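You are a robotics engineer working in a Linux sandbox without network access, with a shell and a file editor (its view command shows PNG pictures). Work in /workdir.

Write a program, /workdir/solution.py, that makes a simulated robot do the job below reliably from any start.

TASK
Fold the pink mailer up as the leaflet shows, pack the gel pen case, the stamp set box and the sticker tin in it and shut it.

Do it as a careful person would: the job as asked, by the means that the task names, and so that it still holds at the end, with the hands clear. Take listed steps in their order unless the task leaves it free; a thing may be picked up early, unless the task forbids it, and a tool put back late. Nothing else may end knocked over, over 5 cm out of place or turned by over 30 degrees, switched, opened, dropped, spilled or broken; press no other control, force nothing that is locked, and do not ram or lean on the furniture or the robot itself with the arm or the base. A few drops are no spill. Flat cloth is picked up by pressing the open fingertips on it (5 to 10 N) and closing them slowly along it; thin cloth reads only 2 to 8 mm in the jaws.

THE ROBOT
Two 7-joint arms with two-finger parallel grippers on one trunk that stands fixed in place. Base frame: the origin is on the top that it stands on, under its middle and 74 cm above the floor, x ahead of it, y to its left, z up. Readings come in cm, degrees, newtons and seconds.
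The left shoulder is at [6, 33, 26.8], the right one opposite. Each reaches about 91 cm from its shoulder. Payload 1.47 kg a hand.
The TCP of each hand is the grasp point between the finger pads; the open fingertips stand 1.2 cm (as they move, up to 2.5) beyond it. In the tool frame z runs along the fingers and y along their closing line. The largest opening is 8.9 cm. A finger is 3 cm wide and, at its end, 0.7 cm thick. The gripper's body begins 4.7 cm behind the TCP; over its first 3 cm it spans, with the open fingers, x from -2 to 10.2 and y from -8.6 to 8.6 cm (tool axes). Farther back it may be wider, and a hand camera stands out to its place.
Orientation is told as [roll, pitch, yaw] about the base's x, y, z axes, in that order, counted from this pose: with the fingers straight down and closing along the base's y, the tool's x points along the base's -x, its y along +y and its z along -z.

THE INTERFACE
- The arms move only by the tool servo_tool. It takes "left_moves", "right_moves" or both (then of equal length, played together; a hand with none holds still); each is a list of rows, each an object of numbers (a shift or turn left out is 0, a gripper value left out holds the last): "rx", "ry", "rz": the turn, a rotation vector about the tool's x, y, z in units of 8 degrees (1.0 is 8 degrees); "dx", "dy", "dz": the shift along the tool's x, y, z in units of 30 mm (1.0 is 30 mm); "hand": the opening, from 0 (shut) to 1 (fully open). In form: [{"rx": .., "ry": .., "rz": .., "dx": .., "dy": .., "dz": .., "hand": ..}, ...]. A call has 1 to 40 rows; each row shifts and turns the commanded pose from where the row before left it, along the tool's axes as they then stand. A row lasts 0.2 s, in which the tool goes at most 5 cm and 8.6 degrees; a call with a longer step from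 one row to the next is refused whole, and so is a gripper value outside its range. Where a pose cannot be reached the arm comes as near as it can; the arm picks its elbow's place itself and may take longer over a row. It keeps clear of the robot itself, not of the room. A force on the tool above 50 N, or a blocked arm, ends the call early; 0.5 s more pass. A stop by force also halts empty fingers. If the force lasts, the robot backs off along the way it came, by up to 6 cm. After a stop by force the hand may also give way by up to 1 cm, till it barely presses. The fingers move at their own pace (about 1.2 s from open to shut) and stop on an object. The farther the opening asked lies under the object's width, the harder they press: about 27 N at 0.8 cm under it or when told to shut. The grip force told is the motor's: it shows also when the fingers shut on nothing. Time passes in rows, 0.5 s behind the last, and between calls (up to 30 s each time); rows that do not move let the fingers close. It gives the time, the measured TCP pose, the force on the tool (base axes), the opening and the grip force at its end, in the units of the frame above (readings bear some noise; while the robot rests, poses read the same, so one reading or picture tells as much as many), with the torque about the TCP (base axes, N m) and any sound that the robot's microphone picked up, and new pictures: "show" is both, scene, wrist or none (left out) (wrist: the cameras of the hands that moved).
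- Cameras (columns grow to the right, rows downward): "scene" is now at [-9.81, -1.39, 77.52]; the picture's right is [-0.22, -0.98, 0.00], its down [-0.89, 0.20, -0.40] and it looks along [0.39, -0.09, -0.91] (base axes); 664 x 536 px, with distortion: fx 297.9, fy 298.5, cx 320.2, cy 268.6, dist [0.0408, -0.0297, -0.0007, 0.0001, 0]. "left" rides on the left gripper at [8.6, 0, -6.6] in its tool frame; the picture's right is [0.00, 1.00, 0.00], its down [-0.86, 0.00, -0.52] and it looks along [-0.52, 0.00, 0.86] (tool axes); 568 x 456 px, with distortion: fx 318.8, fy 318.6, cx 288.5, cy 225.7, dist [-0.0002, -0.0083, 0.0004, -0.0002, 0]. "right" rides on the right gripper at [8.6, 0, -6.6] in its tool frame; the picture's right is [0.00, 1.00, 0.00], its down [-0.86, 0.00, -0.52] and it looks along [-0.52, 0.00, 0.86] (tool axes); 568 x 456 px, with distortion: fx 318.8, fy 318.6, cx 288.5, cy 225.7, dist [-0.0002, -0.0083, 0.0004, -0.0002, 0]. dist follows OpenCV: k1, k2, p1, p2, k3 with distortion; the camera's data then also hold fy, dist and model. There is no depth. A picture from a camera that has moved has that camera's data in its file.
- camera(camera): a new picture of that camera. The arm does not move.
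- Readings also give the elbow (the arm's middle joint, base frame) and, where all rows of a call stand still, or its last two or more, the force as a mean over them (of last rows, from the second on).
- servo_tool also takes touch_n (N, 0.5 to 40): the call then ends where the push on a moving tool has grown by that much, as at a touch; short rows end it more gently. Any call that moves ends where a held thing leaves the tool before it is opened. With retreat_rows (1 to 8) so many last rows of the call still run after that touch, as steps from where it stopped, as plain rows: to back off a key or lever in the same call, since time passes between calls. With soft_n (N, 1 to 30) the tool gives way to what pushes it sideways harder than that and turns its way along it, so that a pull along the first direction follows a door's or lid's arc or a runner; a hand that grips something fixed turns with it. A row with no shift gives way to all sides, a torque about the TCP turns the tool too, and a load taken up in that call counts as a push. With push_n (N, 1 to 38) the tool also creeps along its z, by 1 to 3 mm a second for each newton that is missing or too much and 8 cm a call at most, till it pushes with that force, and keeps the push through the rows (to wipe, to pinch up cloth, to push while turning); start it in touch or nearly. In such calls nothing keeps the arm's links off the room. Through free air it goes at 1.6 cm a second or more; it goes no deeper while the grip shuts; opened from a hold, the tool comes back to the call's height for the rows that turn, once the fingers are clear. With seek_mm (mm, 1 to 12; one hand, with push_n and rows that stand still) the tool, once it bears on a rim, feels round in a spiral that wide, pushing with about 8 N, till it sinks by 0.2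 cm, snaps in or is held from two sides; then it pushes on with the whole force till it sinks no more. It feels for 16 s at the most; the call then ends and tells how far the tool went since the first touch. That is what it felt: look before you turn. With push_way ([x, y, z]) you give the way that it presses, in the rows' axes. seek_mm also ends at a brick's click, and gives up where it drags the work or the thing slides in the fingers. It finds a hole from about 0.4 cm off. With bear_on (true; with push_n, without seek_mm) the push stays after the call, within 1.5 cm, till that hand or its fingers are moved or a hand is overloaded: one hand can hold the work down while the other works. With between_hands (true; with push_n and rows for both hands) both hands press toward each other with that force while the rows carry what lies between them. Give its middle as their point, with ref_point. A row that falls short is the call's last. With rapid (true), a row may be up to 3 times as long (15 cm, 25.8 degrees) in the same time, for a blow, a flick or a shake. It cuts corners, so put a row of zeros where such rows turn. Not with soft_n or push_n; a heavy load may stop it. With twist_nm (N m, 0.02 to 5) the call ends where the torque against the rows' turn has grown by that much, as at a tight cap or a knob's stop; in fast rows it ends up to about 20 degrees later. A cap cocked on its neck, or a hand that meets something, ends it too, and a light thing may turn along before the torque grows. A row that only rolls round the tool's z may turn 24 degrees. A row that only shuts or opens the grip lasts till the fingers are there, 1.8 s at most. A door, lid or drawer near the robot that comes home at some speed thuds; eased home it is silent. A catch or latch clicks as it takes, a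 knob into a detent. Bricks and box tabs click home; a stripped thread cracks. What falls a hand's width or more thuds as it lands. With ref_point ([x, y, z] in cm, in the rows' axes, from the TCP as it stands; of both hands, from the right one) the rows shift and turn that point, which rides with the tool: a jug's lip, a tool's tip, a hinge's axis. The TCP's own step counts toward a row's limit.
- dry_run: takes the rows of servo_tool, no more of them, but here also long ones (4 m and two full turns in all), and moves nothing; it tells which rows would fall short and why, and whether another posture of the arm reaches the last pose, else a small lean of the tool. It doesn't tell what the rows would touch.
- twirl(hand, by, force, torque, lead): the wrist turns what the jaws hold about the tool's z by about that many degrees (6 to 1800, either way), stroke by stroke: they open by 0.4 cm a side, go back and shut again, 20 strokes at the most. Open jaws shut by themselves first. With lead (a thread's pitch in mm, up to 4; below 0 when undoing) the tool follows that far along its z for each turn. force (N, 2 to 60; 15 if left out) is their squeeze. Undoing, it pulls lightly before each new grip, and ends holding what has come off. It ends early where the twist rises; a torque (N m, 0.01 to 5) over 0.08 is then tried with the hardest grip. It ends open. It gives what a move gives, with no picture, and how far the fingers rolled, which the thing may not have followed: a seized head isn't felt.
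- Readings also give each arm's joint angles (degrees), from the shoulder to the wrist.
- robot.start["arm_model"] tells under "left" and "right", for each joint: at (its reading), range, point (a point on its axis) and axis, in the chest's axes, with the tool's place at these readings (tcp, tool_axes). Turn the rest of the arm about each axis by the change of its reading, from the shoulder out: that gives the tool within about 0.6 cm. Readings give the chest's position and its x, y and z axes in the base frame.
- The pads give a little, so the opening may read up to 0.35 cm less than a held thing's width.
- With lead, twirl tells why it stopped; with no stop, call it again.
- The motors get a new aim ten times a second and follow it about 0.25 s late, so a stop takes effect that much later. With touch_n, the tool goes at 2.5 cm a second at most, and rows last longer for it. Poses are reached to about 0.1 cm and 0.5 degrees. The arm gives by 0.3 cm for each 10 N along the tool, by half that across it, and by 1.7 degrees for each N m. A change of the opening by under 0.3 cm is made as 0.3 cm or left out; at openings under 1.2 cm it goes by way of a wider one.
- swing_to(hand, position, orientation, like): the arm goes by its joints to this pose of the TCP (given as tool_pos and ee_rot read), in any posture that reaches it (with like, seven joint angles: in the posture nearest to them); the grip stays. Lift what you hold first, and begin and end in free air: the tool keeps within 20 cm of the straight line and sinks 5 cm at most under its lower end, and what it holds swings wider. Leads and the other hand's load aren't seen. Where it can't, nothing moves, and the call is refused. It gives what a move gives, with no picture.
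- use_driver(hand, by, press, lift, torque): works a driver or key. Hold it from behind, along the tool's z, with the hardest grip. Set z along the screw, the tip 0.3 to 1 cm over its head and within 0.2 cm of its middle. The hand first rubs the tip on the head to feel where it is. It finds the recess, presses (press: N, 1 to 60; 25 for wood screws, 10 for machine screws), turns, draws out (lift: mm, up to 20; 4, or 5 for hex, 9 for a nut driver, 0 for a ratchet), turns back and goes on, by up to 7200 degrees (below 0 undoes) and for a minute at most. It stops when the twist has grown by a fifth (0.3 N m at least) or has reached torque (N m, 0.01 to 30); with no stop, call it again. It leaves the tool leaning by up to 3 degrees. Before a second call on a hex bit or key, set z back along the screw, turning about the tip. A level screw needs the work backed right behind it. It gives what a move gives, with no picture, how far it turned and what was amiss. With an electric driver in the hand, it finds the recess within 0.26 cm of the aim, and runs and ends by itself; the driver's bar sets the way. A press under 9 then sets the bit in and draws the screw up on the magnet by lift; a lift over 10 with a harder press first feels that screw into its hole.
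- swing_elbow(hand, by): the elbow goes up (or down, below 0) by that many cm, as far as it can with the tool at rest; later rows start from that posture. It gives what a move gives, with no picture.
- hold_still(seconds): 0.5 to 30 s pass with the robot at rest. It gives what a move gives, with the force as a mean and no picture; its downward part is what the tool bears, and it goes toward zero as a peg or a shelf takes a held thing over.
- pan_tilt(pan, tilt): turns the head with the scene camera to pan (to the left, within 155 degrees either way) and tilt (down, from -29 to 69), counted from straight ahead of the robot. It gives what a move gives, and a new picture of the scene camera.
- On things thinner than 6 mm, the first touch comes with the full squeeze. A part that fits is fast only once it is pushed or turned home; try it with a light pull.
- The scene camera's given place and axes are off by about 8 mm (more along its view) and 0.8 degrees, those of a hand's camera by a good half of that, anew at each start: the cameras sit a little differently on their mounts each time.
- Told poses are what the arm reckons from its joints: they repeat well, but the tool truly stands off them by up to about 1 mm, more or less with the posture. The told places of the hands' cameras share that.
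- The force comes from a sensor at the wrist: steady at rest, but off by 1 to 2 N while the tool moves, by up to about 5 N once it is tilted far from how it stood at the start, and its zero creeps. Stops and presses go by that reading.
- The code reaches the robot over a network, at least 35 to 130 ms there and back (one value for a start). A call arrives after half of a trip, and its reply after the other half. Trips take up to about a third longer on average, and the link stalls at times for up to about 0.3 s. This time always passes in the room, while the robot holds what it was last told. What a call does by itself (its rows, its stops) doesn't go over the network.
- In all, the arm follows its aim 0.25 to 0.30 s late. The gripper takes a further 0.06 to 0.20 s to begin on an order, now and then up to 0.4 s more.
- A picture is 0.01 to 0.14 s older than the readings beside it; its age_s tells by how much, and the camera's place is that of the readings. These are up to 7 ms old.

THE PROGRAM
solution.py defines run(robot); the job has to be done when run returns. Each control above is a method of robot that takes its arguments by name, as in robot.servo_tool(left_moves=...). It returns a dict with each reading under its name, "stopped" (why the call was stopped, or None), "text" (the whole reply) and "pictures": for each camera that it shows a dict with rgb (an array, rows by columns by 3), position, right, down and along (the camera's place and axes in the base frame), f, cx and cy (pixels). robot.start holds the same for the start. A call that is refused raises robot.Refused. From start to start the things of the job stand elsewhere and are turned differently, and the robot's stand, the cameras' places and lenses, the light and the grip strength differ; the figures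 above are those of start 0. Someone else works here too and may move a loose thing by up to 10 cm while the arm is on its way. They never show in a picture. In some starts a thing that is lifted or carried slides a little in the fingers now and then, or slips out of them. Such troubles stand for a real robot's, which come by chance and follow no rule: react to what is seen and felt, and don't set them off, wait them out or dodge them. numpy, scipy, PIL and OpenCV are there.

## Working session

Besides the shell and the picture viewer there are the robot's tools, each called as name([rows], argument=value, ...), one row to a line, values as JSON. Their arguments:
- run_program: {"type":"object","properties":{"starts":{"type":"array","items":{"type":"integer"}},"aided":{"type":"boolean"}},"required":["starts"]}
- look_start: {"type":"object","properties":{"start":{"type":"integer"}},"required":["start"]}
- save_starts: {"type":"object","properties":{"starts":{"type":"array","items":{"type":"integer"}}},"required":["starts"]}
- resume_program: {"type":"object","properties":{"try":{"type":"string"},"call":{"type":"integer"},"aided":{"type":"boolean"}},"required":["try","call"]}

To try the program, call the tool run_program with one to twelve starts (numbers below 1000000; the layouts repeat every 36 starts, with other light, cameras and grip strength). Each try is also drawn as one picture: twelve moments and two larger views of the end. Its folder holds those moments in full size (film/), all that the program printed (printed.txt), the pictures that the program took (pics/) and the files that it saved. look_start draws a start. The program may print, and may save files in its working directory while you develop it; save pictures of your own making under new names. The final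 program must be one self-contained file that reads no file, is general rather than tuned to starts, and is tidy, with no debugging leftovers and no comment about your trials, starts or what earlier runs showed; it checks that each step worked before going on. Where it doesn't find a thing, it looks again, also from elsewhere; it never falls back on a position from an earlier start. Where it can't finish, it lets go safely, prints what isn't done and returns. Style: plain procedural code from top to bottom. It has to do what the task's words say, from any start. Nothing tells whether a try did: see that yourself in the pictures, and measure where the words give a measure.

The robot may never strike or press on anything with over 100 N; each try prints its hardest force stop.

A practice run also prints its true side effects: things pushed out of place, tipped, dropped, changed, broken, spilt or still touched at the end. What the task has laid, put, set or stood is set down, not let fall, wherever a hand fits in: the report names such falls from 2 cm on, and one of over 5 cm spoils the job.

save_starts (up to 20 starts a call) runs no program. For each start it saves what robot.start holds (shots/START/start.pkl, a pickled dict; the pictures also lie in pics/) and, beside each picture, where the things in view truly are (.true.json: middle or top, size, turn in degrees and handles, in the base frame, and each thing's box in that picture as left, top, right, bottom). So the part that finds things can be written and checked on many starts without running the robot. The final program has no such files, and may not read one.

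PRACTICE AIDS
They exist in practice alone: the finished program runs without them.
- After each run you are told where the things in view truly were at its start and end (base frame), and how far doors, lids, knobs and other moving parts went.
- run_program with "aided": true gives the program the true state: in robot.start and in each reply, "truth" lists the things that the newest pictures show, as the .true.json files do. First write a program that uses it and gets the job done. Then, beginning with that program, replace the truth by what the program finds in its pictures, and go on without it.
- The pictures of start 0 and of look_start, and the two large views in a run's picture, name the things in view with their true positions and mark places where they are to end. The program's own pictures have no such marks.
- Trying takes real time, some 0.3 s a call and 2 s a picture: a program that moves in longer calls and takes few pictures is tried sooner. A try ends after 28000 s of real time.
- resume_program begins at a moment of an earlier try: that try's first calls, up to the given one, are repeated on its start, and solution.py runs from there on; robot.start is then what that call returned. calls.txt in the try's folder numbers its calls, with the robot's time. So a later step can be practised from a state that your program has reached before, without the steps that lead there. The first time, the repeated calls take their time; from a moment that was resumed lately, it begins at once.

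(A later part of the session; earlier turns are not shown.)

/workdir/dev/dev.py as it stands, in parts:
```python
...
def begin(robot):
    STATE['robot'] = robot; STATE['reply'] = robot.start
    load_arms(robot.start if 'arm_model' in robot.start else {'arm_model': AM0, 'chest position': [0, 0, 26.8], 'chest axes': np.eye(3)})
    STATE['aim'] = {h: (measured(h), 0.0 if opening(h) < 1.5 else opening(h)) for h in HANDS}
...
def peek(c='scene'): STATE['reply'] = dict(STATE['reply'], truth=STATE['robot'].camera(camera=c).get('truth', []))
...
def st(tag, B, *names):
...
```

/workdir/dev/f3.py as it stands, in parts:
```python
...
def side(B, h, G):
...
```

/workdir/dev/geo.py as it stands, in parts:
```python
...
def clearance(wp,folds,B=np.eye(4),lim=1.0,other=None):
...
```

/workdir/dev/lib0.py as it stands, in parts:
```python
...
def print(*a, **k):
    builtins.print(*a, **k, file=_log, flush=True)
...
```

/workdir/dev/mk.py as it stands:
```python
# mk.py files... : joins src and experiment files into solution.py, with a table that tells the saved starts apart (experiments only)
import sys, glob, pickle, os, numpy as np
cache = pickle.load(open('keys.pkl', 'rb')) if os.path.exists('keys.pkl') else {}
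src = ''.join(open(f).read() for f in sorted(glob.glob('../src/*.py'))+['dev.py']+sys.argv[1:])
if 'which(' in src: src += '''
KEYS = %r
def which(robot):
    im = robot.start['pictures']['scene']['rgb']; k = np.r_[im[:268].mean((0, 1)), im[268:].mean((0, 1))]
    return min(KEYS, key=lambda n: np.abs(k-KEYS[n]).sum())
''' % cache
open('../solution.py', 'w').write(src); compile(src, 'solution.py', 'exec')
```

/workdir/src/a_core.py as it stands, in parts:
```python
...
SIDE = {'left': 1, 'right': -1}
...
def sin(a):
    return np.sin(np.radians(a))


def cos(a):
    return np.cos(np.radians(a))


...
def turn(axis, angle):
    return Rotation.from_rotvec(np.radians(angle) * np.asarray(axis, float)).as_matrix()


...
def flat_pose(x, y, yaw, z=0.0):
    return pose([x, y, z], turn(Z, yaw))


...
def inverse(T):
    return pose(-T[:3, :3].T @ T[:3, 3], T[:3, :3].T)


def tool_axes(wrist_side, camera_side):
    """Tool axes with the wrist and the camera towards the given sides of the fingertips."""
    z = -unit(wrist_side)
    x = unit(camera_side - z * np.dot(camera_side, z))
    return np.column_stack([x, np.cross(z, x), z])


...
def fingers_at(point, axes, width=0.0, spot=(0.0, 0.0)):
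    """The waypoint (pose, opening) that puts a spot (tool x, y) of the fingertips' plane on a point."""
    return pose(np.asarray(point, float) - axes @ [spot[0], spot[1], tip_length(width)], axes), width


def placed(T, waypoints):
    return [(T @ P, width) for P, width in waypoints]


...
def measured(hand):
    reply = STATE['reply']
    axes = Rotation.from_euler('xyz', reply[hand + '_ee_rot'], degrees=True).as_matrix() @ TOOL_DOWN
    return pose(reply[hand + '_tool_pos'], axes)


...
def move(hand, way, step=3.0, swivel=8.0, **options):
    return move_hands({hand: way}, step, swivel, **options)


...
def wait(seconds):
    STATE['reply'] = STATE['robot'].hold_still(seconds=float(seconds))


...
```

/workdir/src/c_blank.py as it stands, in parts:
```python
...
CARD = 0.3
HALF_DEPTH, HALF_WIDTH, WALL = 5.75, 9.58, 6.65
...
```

resume_program(try="runs/025_start37", call=39, aided=true)

```text
start 37: the program ran to its end; ended at 122 s after 39 calls; force stops 1, the hardest at 53 N; side effects: order box front is still touched; order box right inner is still touched; picture: runs/028_start37/film.png
truly, at the start (base frame, cm): pink mailer middle [34.3, -18.9, 0.2], turned 84.0 degrees; gel pen case middle [21.3, 22.8, 1.4], turned 74.0 degrees; pink mailer inside top [33.9, -18.8, 0.3], turned 84.0 degrees; stamp set box middle [29.5, 20.4, 1.5], turned 74.0 degrees; sticker tin middle [37.6, 18.1, 1.4], turned 74.0 degrees; order board middle [29.5, 20.4, 0.3], turned 74.0 degrees; pink mailer right inner wall middle [36.6, 1.2, 0.2], turned to 0.0 degrees (shut 90.0, open 0.0); pink mailer right outer wall middle [35.8, -6.0, 0.2], turned to -0.0 degrees (shut 90.0, open 0.0); pink mailer right front ear middle [44.5, -8.2, 0.2],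 turned to -0.0 degrees (shut 90.0, open 0.0); pink mailer right wall top middle [36.2, -2.4, 0.2], turned to 0.0 degrees (shut 90.0, open 0.0); pink mailer front wall middle [43.3, -19.9, 0.2], turned to 0.0 degrees (shut 90.0, open 0.0); pink mailer right back ear middle [26.7, -6.2, 0.2], turned to 0.0 degrees (shut 90.0, open 0.0); pink mailer back wall middle [25.2, -17.9, 0.2], turned to -0.0 degrees (shut 90.0, open 0.0); pink mailer right lid wing middle [17.6, -6.0, 0.2], turned to 0.0 degrees (shut 90.0, open 0.0); pink mailer left front ear middle [41.9, -31.6, 0.2], turned to -0.0 degrees (shut 90.0, open 0.0); pink mailer left outer wall middle [32.8, -31.8, 0.2], turned to -0.0 degrees (shut 90.0, open 0.0)
truly, at the end (base frame, cm): pink mailer middle [39.7, -19.9, 0.3], turned 80.0 degrees; gel pen case middle [21.3, 22.8, 1.4], turned 74.0 degrees; pink mailer inside top [39.3, -19.8, 0.5], turned 80.0 degrees; stamp set box middle [29.5, 20.4, 1.5], turned 74.0 degrees; sticker tin middle [37.6, 18.1, 1.4], turned 74.0 degrees; pink mailer right inner wall middle [41.3, -10.1, 8.6], turned to 67.4 degrees (shut 90.0, open 0.0); pink mailer front wall middle [45.4, -20.9, 3.7], turned to 88.2 degrees (shut 90.0, open 0.0); pink mailer right wall top middle [41.8, -7.4, 6.6], turned to 17.8 degrees (shut 90.0, open 0.0); pink mailer right outer wall middle [41.6, -8.9, 3.3], turned to 63.9 degrees (shut 90.0, open 0.0); pink mailer right front ear middle [44.5, -11.4, 3.6], turned to 91.6 degrees (shut 90.0, open 0.0); pink mailer left front ear middle [43.3, -32.5, 3.7], turned to -0.0 degrees (shut 90.0, open 0.0); pink mailer right back ear middle [35.8, -8.9, 4.2], turned to 72.1 degrees (shut 90.0, open 0.0); pink mailer left outer wall middle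 [37.3, -32.6, 0.4], turned to 0.4 degrees (shut 90.0, open 0.0); pink mailer right lid wing middle [29.3, -7.0, 10.5], turned to 21.8 degrees (shut 90.0, open 0.0); pink mailer back wall middle [32.0, -18.4, 2.9], turned to 53.6 degrees (shut 90.0, open 0.0); pink mailer left wall top middle [36.7, -36.2, 0.5], turned to 1.1 degrees (shut 90.0, open 0.0)
truly, parts that move: pink mailer right inner wall turns from 90 (shut) to 0 (open) degrees: 0 at the start, 0 to 92.3 on the way, 67.4 at the end; pink mailer right outer wall turns from 90 (shut) to 0 (open) degrees: -0 at the start, -12.2 to 90.4 on the way, 63.9 at the end; pink mailer right front ear turns from 90 (shut) to 0 (open) degrees: -0 at the start, -1 to 161.1 on the way, 91.6 at the end; pink mailer right wall top turns from 90 (shut) to 0 (open) degrees: 0 at the start, 0 to 32.9 on the way, 17.8 at the end; pink mailer front wall turns from 90 (shut) to 0 (open) degrees: 0 at the start, 0 to 92.1 on the way, 88.2 at the end; pink mailer right back ear turns from 90 (shut) to 0 (open) degrees: 0 at the start, 0 to 93.9 on the way, 72.1 at the end; pink mailer back wall turns from 90 (shut) to 0 (open) degrees: -0 at the start, -0 to 109.6 on the way, 53.6 at the end; pink mailer right lid wing turns from 90 (shut) to 0 (open) degrees: 0 at the start, 0 to 52.2 on the way, 21.8 at the end
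```

```bash
cd /workdir; d=$(ls -d runs/* | tail -1); echo $d; cat $d/log.txt | sed 's/R([^F]*F/R(/'; tail -1 $d/calls.txt
```

```text
runs/028_start37
front ear t70 L(3.5 6.6 2.99 w0.0 F -1 0 0) R( 2 -0 1) lfe=161 front=89 back=68 box(0.0 0.0 0.2 y0 t1)
behind t74 L(-9.5 14.6 2.60 w0.0 F -0 0 0) R( 1 1 1) front=89 back=68 lfe=92 box(0.0 0.0 0.2 y0 t1)
90 t76 L(-1.0 12.5 3.09 w0.0 F -20 39 21) R( 14 -30 5) lbe=35 front=92 lo=-12 lt=10 lfe=92 lw=13 lid=-3 back=110 ro=2 box(1.7 -1.4 0.7 y-2 t3)
stopped: stopped in row 2 (left hand): the force on the tool passed its limit at 53 N (the readings are from after the stop); the commanded pose is now the measured one
back ear t80 L(-0.9 12.3 3.09 w0.0 F -0 -0 0) R( 1 1 1) front=91 lbe=25 lo=-2 lfe=92 lw=22 ro=2 back=81 box(1.6 -2.3 0.7 y-2 t3)
short: left 2.8 [ 57.    6.5 -25.6 130.4  44.3  41.3  79.5] time: 82.5
left_tool_pos: [43.7, 1.99, 13.46]
left_ee_rot: [0.3, -27.0, -99.0]
left_wrist_force: [-0.1, 0.0, 0.2]
left_ft_torque: [0.01, -0.02, 0.01]
left_gripper_width: 0.0
left_gripper_force: 23.3
l
out t82 L(0.1 20.5 11.30 w0.0 F -0 -0 0) R( 1 0 1) front=90 ro=2 lfe=92 back=66 lw=22 lbe=28 box(1.6 -2.4 0.6 y-2 t2)
upright t85 L(-5.7 13.6 13.49 w0.0 F -0 0 0) R( 1 0 1) front=90 lw=22 ro=2 lbe=28 lfe=92 back=66 box(1.6 -2.3 0.6 y-2 t2)
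free t87 L(-9.0 19.0 13.48 w0.0 F -0 -0 0) R( 1 0 1) front=90 lw=22 ro=2 lfe=92 back=66 lbe=28 box(1.6 -2.3 0.6 y-2 t2)
rocked t91 L(0.5 26.6 9.72 w1.2 F -0 -0 0) R( 2 -1 4) front=90 ro=2 lfe=92 back=66 rt=4 box(0.1 -0.9 1.7 y0 t7)
under t94 L(0.5 22.3 1.88 w1.2 F -0 -0 0) R( 3 -0 4) front=90 ro=2 lfe=92 back=66 rt=4 lbe=28 box(0.1 -0.9 1.7 y0 t7)
level t95 L(0.5 22.3 1.86 w1.2 F -0 1 0) R( 1 -0 1) front=88 li=6 lt=7 lo=11 lfe=92 back=67 lbe=28 box(-0.1 -0.6 0.4 y0 t2)
up t98 L(0.5 12.7 10.34 w5.5 F 0 1 0) R( 1 -0 1) front=88 li=9 lt=10 lo=76 lfe=92 lbe=79 back=46 lw=22 box(-0.1 -0.6 0.4 y0 t2)
b60 t100 L(0.6 8.0 7.78 w5.5 F 0 2 3) R( 1 -1 -0) lt=33 li=22 front=88 lo=90 lfe=92 lbe=94 lw=22 back=48 box(-0.1 -0.6 0.3 y0 t2)
b120 t101 L(0.9 6.6 5.84 w6.2 F -2 -4 26) R( 1 -0 -7) li=87 lt=9 front=90 lo=89 lfe=92 lbe=89 back=48 lw=22 box(-0.1 -0.7 0.3 y0 t1)
stopped: stopped in row 5 (left hand): the held thing left the tool; the commanded pose is now the measured one
b140 t103 L(0.8 7.2 3.18 w5.6 F 1 2 3) R( 1 -2 -0) lo=89 li=86 lt=8 lfe=92 front=89 lbe=88 back=48 lw=22 box(-0.1 -0.7 0.3 y0 t1)
b170 t105 L(0.5 7.9 3.11 w5.5 F 1 -11 8) R( 0 9 -2) lo=88 li=86 lt=10 lfe=92 front=89 lbe=88 back=48 lw=22 box(-0.4 -0.2 0.3 y-1 t1)
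squeezed t114 L(0.5 8.2 3.09 w5.5 F -0 -9 10) R( 0 10 -3) lo=85 li=88 lt=10 lfe=92 front=89 lbe=86 back=50 lw=22 box(-0.5 -0.1 0.3 y-1 t1)
stopped: stopped in row 3 (left hand): the held thing left the tool; the commanded pose is now the measured one
free t122 L(0.4 9.3 8.83 w3.1 F 0 0 1) R( 1 -1 1) li=67 front=88 lt=18 lo=64 lfe=92 lbe=72 lw=22 back=54 box(-0.1 -0.6 0.3 y0 t1)
78 122.0 s camera
```

```bash
cd /workdir/dev; cat > f4.py <<'E'
def finger(s, point, lean=52, back=0.0):
    return fingers_at(np.asarray(point) * [1, s, 1], turn(Z, s * back) @ tool_axes(Z * cos(lean) + s * Y * sin(lean), X))
EAR_SWEEP = [(-2.6, 13.3), (1.0, 13.1), (3.5, 11.6), (5.2, 9.6), (5.0, 7.5), (4.0, 5.9), (2.9, 5.2)]
def ear_spot(end, inside, v, wall, up):
    return [end * (HALF_DEPTH + up * cos(wall) - inside * sin(wall)), v, CARD / 2 + up * sin(wall) + max(0, inside - 1.5) * cos(wall)]
def ears(B, h):
    s = SIDE[h]; P = lambda pts, **k: placed(B, [finger(s, p, **k) for p in pts])
    move(h, P([(8.4, 16, 10)]))
    move(h, P([ear_spot(1, e, v, 90, 3) for e, v in EAR_SWEEP])); wait(3); peek(); st('front ear', B)
    move(h, P([(1.0, 6, 3), (0, 9, 3.5), (0, 12, 5), (-1, 17.5, 4), (-9.5, 17.5, 3)]))
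    way = [ear_spot(-1, e, v, 70, 1.5) for e, v in [(-3.3, 13.3)] + EAR_SWEEP[1:]]
    move(h, P(way[:1])); peek(); st('behind', B)
    for w in way[1:]:
        move(h, P([w])); st(' .', B, 'back', 'left wing')
    wait(3); peek(); st('back ear', B)
    move(h, P([(-1.5, 6, 2.5), (-0.3, 8, 4), (0, 12, 7), (-1, 17.5, 10)])); peek(); st('out', B)
    move(h, P([(-15, 17.5, 12), (-15, 12.8, 12), (-7.0, 12.8, 13.5)])); peek(); st('upright', B)
    move(h, P([(-11, 12.8, 13.5), (-11, 17, 13.5)])); peek(); st('free', B)
def run(robot):
    begin(robot); B = flat_pose(39.9, -19.3, -10); G = inverse(B) @ measured('right')
    ears(B, 'left'); side(B, 'left', G)
E
cat > g1.py <<'E'
from geo import *
exec(open('f4.py').read())
hold=fingers_at([5.75,-4,3.0],tool_axes(Z-0.27*Y,-Y),0.3)
for end,wall,up,ths in [(1,90,3,[0,30,65,88,115,140,163]),(-1,70,1.5,[0,30,65,88,115,140,163])]:
  for (e,v),th in zip(EAR_SWEEP,ths):
    f={'front':90,'back':68,'left front ear':90}; f[f'left {"front" if end>0 else "back"} ear']=th
    print(th,clearance(finger(1,ear_spot(end,e,v,wall,up)),f,other=hold,lim=0.7))
E
python3 g1.py; python3 mk.py f1.py f3.py f4.py
```

```text
0 
30 tip+/left front ear=-0.1 fin+/left front ear=-0.1 tip-/left front ear=-0.1 fin-/left front ear=0.0
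65 tip+/left front ear=-0.1 fin+/left front ear=0.1 tip-/left front ear=-0.0
88 tip+/left front ear=-0.1 fin+/left front ear=-0.0 tip-/left front ear=0.0
115 tip+/left front ear=-0.1 fin+/left front ear=-0.0 tip-/left front ear=-0.1 fin-/left front ear=0.5
140 tip+/left front ear=-0.1 fin+/left front ear=-0.1 tip-/left front ear=-0.1 fin-/left front ear=0.1
163 tip+/left front ear=-0.1 fin+/left front ear=0.1 tip-/left front ear=0.0 fin-/left front ear=0.2
0 tip+/left back ear=0.2 fin+/left back ear=0.0 tip-/left back ear=0.4 fin-/left back ear=0.3
30 tip+/left back ear=-0.1 fin+/left back ear=-0.1 tip-/left back ear=-0.1 fin-/left back ear=-0.0
65 tip+/left back ear=-0.1 fin+/left back ear=-0.1 tip-/left back ear=-0.0
88 tip+/left front ear=0.3 tip+/left back ear=-0.1 fin+/left front ear=0.6 fin+/left back ear=-0.0 tip-/left front ear=0.3 tip-/left back ear=0.0
115 tip+/left back ear=-0.1 fin+/left front ear=0.5 fin+/left back ear=0.2 tip-/left front ear=0.6 tip-/left back ear=-0.1 fin-/left front ear=0.5 fin-/left back ear=0.5
140 tip+/left back ear=-0.1 fin+/left back ear=0.2 tip-/left back ear=-0.1 fin-/left back ear=0.3
163 tip+/left back ear=-0.0 fin+/left back ear=0.4 tip-/left back ear=-0.1 fin-/left back ear=0.4 box/left wing=-0.1
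```

resume_program(try="runs/025_start37", call=39, aided=true)

```text
start 37: the program ran to its end; ended at 115 s after 44 calls; force stops 0; side effects: order box front is still touched; picture: runs/029_start37/film.png
truly, at the start (base frame, cm): pink mailer middle [34.3, -18.9, 0.2], turned 84.0 degrees; gel pen case middle [21.3, 22.8, 1.4], turned 74.0 degrees; pink mailer inside top [33.9, -18.8, 0.3], turned 84.0 degrees; stamp set box middle [29.5, 20.4, 1.5], turned 74.0 degrees; sticker tin middle [37.6, 18.1, 1.4], turned 74.0 degrees; order board middle [29.5, 20.4, 0.3], turned 74.0 degrees; pink mailer right inner wall middle [36.6, 1.2, 0.2], turned to 0.0 degrees (shut 90.0, open 0.0); pink mailer right outer wall middle [35.8, -6.0, 0.2], turned to -0.0 degrees (shut 90.0, open 0.0); pink mailer right front ear middle [44.5, -8.2, 0.2], turned to -0.0 degrees (shut 90.0, open 0.0); pink mailer right wall top middle [36.2, -2.4, 0.2], turned to 0.0 degrees (shut 90.0, open 0.0); pink mailer front wall middle [43.3, -19.9, 0.2], turned to 0.0 degrees (shut 90.0, open 0.0); pink mailer right back ear middle [26.7, -6.2, 0.2], turned to 0.0 degrees (shut 90.0, open 0.0); pink mailer back wall middle [25.2, -17.9, 0.2], turned to -0.0 degrees (shut 90.0, open 0.0); pink mailer right lid wing middle [17.6, -6.0, 0.2], turned to 0.0 degrees (shut 90.0, open 0.0); pink mailer left front ear middle [41.9, -31.6, 0.2], turned to -0.0 degrees (shut 90.0, open 0.0); pink mailer left outer wall middle [32.8, -31.8, 0.2], turned to -0.0 degrees (shut 90.0, open 0.0)
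truly, at the end (base frame, cm): pink mailer middle [39.9, -19.3, 0.2], turned 80.0 degrees; gel pen case middle [21.3, 22.8, 1.4], turned 74.0 degrees; pink mailer inside top [39.5, -19.2, 0.4], turned 80.0 degrees; stamp set box middle [29.5, 20.4, 1.5], turned 74.0 degrees; sticker tin middle [37.6, 18.1, 1.4], turned 74.0 degrees; pink mailer front wall middle [45.6, -20.3, 3.6], turned to 89.3 degrees (shut 90.0, open 0.0); pink mailer left front ear middle [43.5, -31.9, 3.5], turned to 0.0 degrees (shut 90.0, open 0.0); pink mailer right lid wing middle [33.5, -7.0, 12.2], turned to 1.4 degrees (shut 90.0, open 0.0); pink mailer right front ear middle [44.7, -10.9, 3.5], turned to 93.3 degrees (shut 90.0, open 0.0); pink mailer right back ear middle [37.6, -9.6, 3.9], turned to 93.1 degrees (shut 90.0, open 0.0); pink mailer right inner wall middle [42.5, -4.8, 4.4], turned to 20.7 degrees (shut 90.0, open 0.0); pink mailer left outer wall middle [37.6, -32.0, 0.2], turned to 0.5 degrees (shut 90.0, open 0.0); pink mailer lid middle [31.5, -17.8, 12.1], turned to 0.3 degrees (shut 90.0, open 0.0); pink mailer back wall middle [33.5, -18.1, 3.4], turned to 77.3 degrees (shut 90.0, open 0.0); pink mailer right outer wall middle [42.2, -6.6, 0.5], turned to 4.6 degrees (shut 90.0, open 0.0); pink mailer right wall top middle [42.8, -3.3, 1.1], turned to 91.1 degrees (shut 90.0, open 0.0)
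truly, parts that move: pink mailer right inner wall turns from 90 (shut) to 0 (open) degrees: 0 at the start, -0.1 to 42.7 on the way, 20.7 at the end; pink mailer right outer wall turns from 90 (shut) to 0 (open) degrees: -0 at the start, -1.9 to 18.9 on the way, 4.6 at the end; pink mailer right front ear turns from 90 (shut) to 0 (open) degrees: -0 at the start, -1 to 163.2 on the way, 93.3 at the end; pink mailer right wall top turns from 90 (shut) to 0 (open) degrees: 0 at the start, -0.1 to 156.1 on the way, 91.1 at the end; pink mailer front wall turns from 90 (shut) to 0 (open) degrees: 0 at the start, 0 to 89.9 on the way, 89.3 at the end; pink mailer right back ear turns from 90 (shut) to 0 (open) degrees: 0 at the start, 0 to 163.1 on the way, 93.1 at the end; pink mailer back wall turns from 90 (shut) to 0 (open) degrees: -0 at the start, -0 to 91.5 on the way, 77.3 at the end; pink mailer right lid wing turns from 90 (shut) to 0 (open) degrees: 0 at the start, 0 to 2 on the way, 1.4 at the end
```

```bash
cd /workdir; d=$(ls -d runs/* | tail -1); echo $d; cat $d/log.txt | sed 's/R([^F]*F/R(/'; tail -1 $d/calls.txt
```

```text
runs/029_start37
front ear t72 L(2.8 5.2 3.14 w0.0 F -1 0 0) R( 2 0 1) lfe=163 front=89 back=68 box(0.0 0.0 0.2 y0 t1)
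behind t76 L(-9.4 13.2 1.58 w0.0 F 0 -0 0) R( 1 1 1) front=89 back=68 lfe=93 box(0.0 0.0 0.2 y0 t1)
 . t77 L(-5.4 13.0 1.53 w0.0 F -2 -0 -0) R( 3 0 1) lbe=29 lw=0 back=83 rbe=0 box(0.1 0.0 0.2 y-1 t1)
 . t78 L(-3.0 11.6 2.27 w0.0 F -1 1 0) R( 2 -0 1) lbe=67 lw=0 back=83 rbe=0 box(0.0 0.0 0.2 y0 t0)
 . t78 L(-1.5 9.6 2.80 w0.0 F -1 1 -0) R( 1 -0 1) lbe=91 lw=0 back=83 rbe=0 box(0.0 0.0 0.2 y0 t0)
 . t79 L(-1.6 7.5 2.85 w0.0 F 0 1 1) R( 1 -0 1) lbe=124 lw=0 back=82 box(-0.1 -0.0 0.2 y0 t0)
 . t80 L(-2.5 5.8 2.48 w0.0 F 0 1 1) R( 1 -0 1) lbe=148 back=77 lw=0 box(-0.1 -0.0 0.2 y0 t0)
 . t81 L(-3.5 5.2 2.10 w0.0 F 1 0 0) R( 1 -0 1) lbe=163 back=71 lw=-0 box(-0.1 -0.0 0.2 y0 t0)
back ear t84 L(-3.5 5.2 2.09 w0.0 F 1 0 1) R( 1 -0 1) lbe=163 front=89 lfe=93 back=71 box(-0.1 -0.0 0.2 y0 t0)
out t86 L(-1.0 17.5 9.97 w0.0 F -0 -0 0) R( 1 0 1) front=89 lfe=75 lbe=93 back=71 box(-0.1 -0.0 0.2 y0 t0)
upright t89 L(-7.0 12.8 13.56 w0.0 F -1 -0 0) R( 1 0 1) front=89 lw=2 back=92 lbe=93 lfe=75 box(0.0 0.0 0.2 y0 t0)
free t90 L(-11.0 17.0 13.58 w0.0 F -0 -0 0) R( 1 0 1) front=89 back=80 lfe=75 lbe=93 box(-0.1 -0.0 0.2 y0 t0)
rocked t93 L(0.5 26.6 9.74 w1.3 F -0 -0 0) R( 2 2 5) front=90 ro=2 back=80 rt=3 lfe=75 lbe=93 box(0.0 -0.2 1.5 y0 t6)
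under t96 L(0.5 22.5 1.82 w1.4 F -1 3 1) R( 2 -4 2) front=90 ro=2 lo=-2 back=80 rt=3 lfe=75 box(0.1 -0.6 1.3 y0 t5)
level t97 L(0.5 22.4 1.84 w1.4 F -1 3 0) R( 1 -3 1) li=5 front=90 lt=5 lo=6 back=79 lfe=75 lbe=93 box(0.0 -0.2 0.3 y0 t1)
up t100 L(0.5 12.7 10.31 w5.5 F -1 1 0) R( 2 -2 2) front=89 li=13 lt=72 lfe=77 lbe=93 lo=19 back=78 box(0.0 0.0 0.2 y0 t1)
b60 t102 L(0.5 7.9 7.68 w5.5 F -0 1 1) R( 1 -1 1) front=90 li=10 lfe=89 lbe=93 lo=17 lt=124 back=78 box(-0.1 -0.0 0.2 y0 t0)
b120 t103 L(0.5 7.4 3.91 w5.5 F -0 0 1) R( 1 0 1) lfe=97 front=90 lbe=96 li=8 lo=3 lt=150 back=78 box(0.0 0.0 0.2 y0 t0)
b140 t105 L(0.5 7.4 2.26 w4.8 F -1 1 1) R( 1 -0 1) lfe=103 front=90 lbe=101 li=8 lo=4 lt=156 back=78 box(0.0 0.0 0.2 y0 t0)
b170 t107 L(0.5 8.9 2.29 w1.6 F 0 -1 1) R( 1 1 1) lfe=101 lbe=99 front=90 li=8 lt=156 back=78 box(0.0 0.0 0.2 y0 t0)
squeezed t112 L(0.5 9.1 2.41 w0.4 F -1 -2 3) R( 1 2 0) lfe=93 lbe=93 front=89 li=43 lt=123 back=78 box(-0.0 0.1 0.2 y-1 t0)
free t115 L(0.5 9.2 11.23 w3.0 F 0 -0 -0) R( 1 0 1) front=89 lfe=93 lbe=93 li=21 back=77 lo=5 lt=91 box(0.0 0.0 0.2 y0 t1)
83 114.9 s camera
```

```bash
cd /workdir; ls; ls src dev runs | head -100; cat src/a_core.py
```

```text
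dev
pics
runs
shots
solution.py
src
start0
v
dev:
dev.py
e1.py
e10.py
e11.py
e12.py
e13.py
e2.py
e3.py
e4.py
e5.py
e6.py
e7.py
e8.py
e9.py
f1.py
f2.py
f3.py
f4.py
g1.py
geo.py
keys.pkl
lib0.py
log.txt
maps.py
mk.py
mont.py
ortho.py

runs:
003_start4
004_start1
005_start3
006_start1
007_start1
008_start1
009_start1
010_start1
011_start1
013_start1
013_start109
013_start37
013_start73
014_start1
014_start109
014_start37
014_start73
015_start1
015_start37
015_start73
016_start1
016_start37
016_start73
017_start1
017_start37
018_start37
019_start37
020_start37
021_start1
021_start37
022_start37
023_start37
024_start37
025_start37
026_start37
027_start37
028_start37
029_start37

src:
a_core.py
b_arm.py
c_blank.py
import numpy as np
import cv2
from scipy.spatial.transform import Rotation

# Lengths are in cm, angles in degrees, forces in newtons. A pose is a 4 x 4 matrix.
HANDS = ('left', 'right')
SIDE = {'left': 1, 'right': -1}
OTHER = {'left': 'right', 'right': 'left'}
X, Y, Z = np.eye(3)
FULL = 8.88
TOOL_DOWN = np.diag([-1.0, 1.0, -1.0])
STATE = {}


class Trouble(Exception):
    """A step has failed and cannot be made good."""


# ---------------------------------------------------------------- geometry

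def sin(a):
    return np.sin(np.radians(a))


def cos(a):
    return np.cos(np.radians(a))


def unit(v):
    return np.asarray(v, float) / np.linalg.norm(v)


def turn(axis, angle):
    return Rotation.from_rotvec(np.radians(angle) * np.asarray(axis, float)).as_matrix()


def pose(position, axes=np.eye(3)):
    T = np.eye(4)
    T[:3, :3] = axes
    T[:3, 3] = position
    return T


def shift(x=0.0, y=0.0, z=0.0):
    return pose([x, y, z])


def about(point, axis, angle):
    """The turn about an axis through a point."""
    R = turn(axis, angle)
    return pose(np.asarray(point, float) - R @ point, R)


def flat_pose(x, y, yaw, z=0.0):
    return pose([x, y, z], turn(Z, yaw))


def yaw_of(T):
    return np.degrees(np.arctan2(T[1, 0], T[0, 0]))


def apply(T, points):
    return np.asarray(points, float) @ T[:3, :3].T + T[:3, 3]


def inverse(T):
    return pose(-T[:3, :3].T @ T[:3, 3], T[:3, :3].T)


def tool_axes(wrist_side, camera_side):
    """Tool axes with the wrist and the camera towards the given sides of the fingertips."""
    z = -unit(wrist_side)
    x = unit(camera_side - z * np.dot(camera_side, z))
    return np.column_stack([x, np.cross(z, x), z])


def tip_length(width):
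    """How far the fingertips stand beyond the TCP at this opening."""
    return np.sqrt(5.5 ** 2 - (width / 2 - 0.9) ** 2) - 3.0


def fingers_at(point, axes, width=0.0, spot=(0.0, 0.0)):
    """The waypoint (pose, opening) that puts a spot (tool x, y) of the fingertips' plane on a point."""
    return pose(np.asarray(point, float) - axes @ [spot[0], spot[1], tip_length(width)], axes), width


def placed(T, waypoints):
    return [(T @ P, width) for P, width in waypoints]


# ---------------------------------------------------------------- moving

def measured(hand):
    reply = STATE['reply']
    axes = Rotation.from_euler('xyz', reply[hand + '_ee_rot'], degrees=True).as_matrix() @ TOOL_DOWN
    return pose(reply[hand + '_tool_pos'], axes)


def force(hand):
    return np.array(STATE['reply'][hand + '_wrist_force'], float)


def opening(hand):
    return STATE['reply'][hand + '_gripper_width']


def joints(hand):
    return np.array(STATE['reply'][hand + '_joint angles'], float)


def aim(hand):
    """The waypoint that the hand was last told."""
    return STATE['aim'][hand]


def take_measured_aim(hand):
    STATE['aim'][hand] = measured(hand), STATE['aim'][hand][1]


def split_into_rows(ways, step, swivel):
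    """Waypoints for every row, per hand, from the hands' aims along their ways."""
    last = {hand: aim(hand) for hand in ways}
    rows = {hand: [] for hand in ways}
    for targets in zip(*ways.values()):
        legs = {}
        for hand, (T, width) in zip(ways, targets):
            start = last[hand][0]
            legs[hand] = T[:3, 3] - start[:3, 3], Rotation.from_matrix(start[:3, :3].T @ T[:3, :3]).as_rotvec(), width
        count = int(max(max(1, np.ceil(np.linalg.norm(d) / step - 1e-6), np.ceil(np.degrees(np.linalg.norm(r)) / swivel - 1e-6))
                        for d, r, _ in legs.values()))
        for hand, (d, r, width) in legs.items():
            start, start_width = last[hand]
            for k in np.arange(1, count + 1) / count:
                axes = start[:3, :3] @ Rotation.from_rotvec(k * r).as_matrix()
                rows[hand].append((pose(start[:3, 3] + k * d, axes), start_width + k * (width - start_width)))
            last[hand] = rows[hand][-1]
    return rows


def row_between(a, b):
    step = inverse(a[0]) @ b[0]
    values = np.r_[step[:3, 3] / 3.0, Rotation.from_matrix(step[:3, :3]).as_rotvec(degrees=True) / 8.0]
    row = dict(zip(('dx', 'dy', 'dz', 'rx', 'ry', 'rz'), map(float, values)))
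    if abs(a[1] - b[1]) > 1e-6:
        row['hand'] = float(np.clip(b[1] / FULL, 0, 1))
    return row


def move_hands(ways, step=3.0, swivel=8.0, **options):
    """Takes one or both hands along their waypoints. Tells whether they got to the end."""
    rows = split_into_rows(ways, step, swivel)
    for first in range(0, len(next(iter(rows.values()))), 40):
        moves = {}
        for hand in rows:
            part = [aim(hand)] + rows[hand][first:first + 40]
            moves[hand + '_moves'] = [row_between(a, b) for a, b in zip(part, part[1:])]
            STATE['aim'][hand] = part[-1]
        reply = STATE['reply'] = STATE['robot'].servo_tool(**moves, **options)
        if reply['stopped']:
            note('stopped:', reply['stopped'])
            for hand in HANDS:
                take_measured_aim(hand)
            return False
        short = [hand for hand in rows if 'out of reach' in reply['text'] or pose_gap(measured(hand), aim(hand)[0]) > 2.5]
        for hand in short:
            note('short:', hand, round(pose_gap(measured(hand), aim(hand)[0]), 1), joints(hand), reply['text'][:200])
            take_measured_aim(hand)
        if short:
            return False
    return True


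def pose_gap(A, B):
    """The distance between two poses, a degree counting as 0.2 cm."""
    step = inverse(A) @ B
    return np.linalg.norm(step[:3, 3]) + 0.2 * np.degrees(Rotation.from_matrix(step[:3, :3]).magnitude())


def move(hand, way, step=3.0, swivel=8.0, **options):
    return move_hands({hand: way}, step, swivel, **options)


def nudge(hand, offset, step=3.0, **options):
    T, width = aim(hand)
    return move(hand, [(pose(offset) @ T, width)], step, **options)


def grip(hand, width):
    """Opens or shuts the fingers and gives the opening that they reach."""
    STATE['aim'][hand] = aim(hand)[0], width
    STATE['reply'] = STATE['robot'].servo_tool(**{hand + '_moves': [{'hand': float(width / FULL)}, {'dx': 0.0}]})
    return opening(hand)


def wait(seconds):
    STATE['reply'] = STATE['robot'].hold_still(seconds=float(seconds))


def press_down(hand, push):
    """Lowers a hand that hovers just over something until it bears on it with this force."""
    zero = force(hand)[2]
    nudge(hand, -0.7 * Z, 0.35)
    for _ in range(6):
        missing = push - (force(hand)[2] - zero)
        if missing < 0.15 * push:
            return True
        nudge(hand, -np.clip(missing / 30, 0.1, 0.6) * Z, 0.3)
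    return False
```

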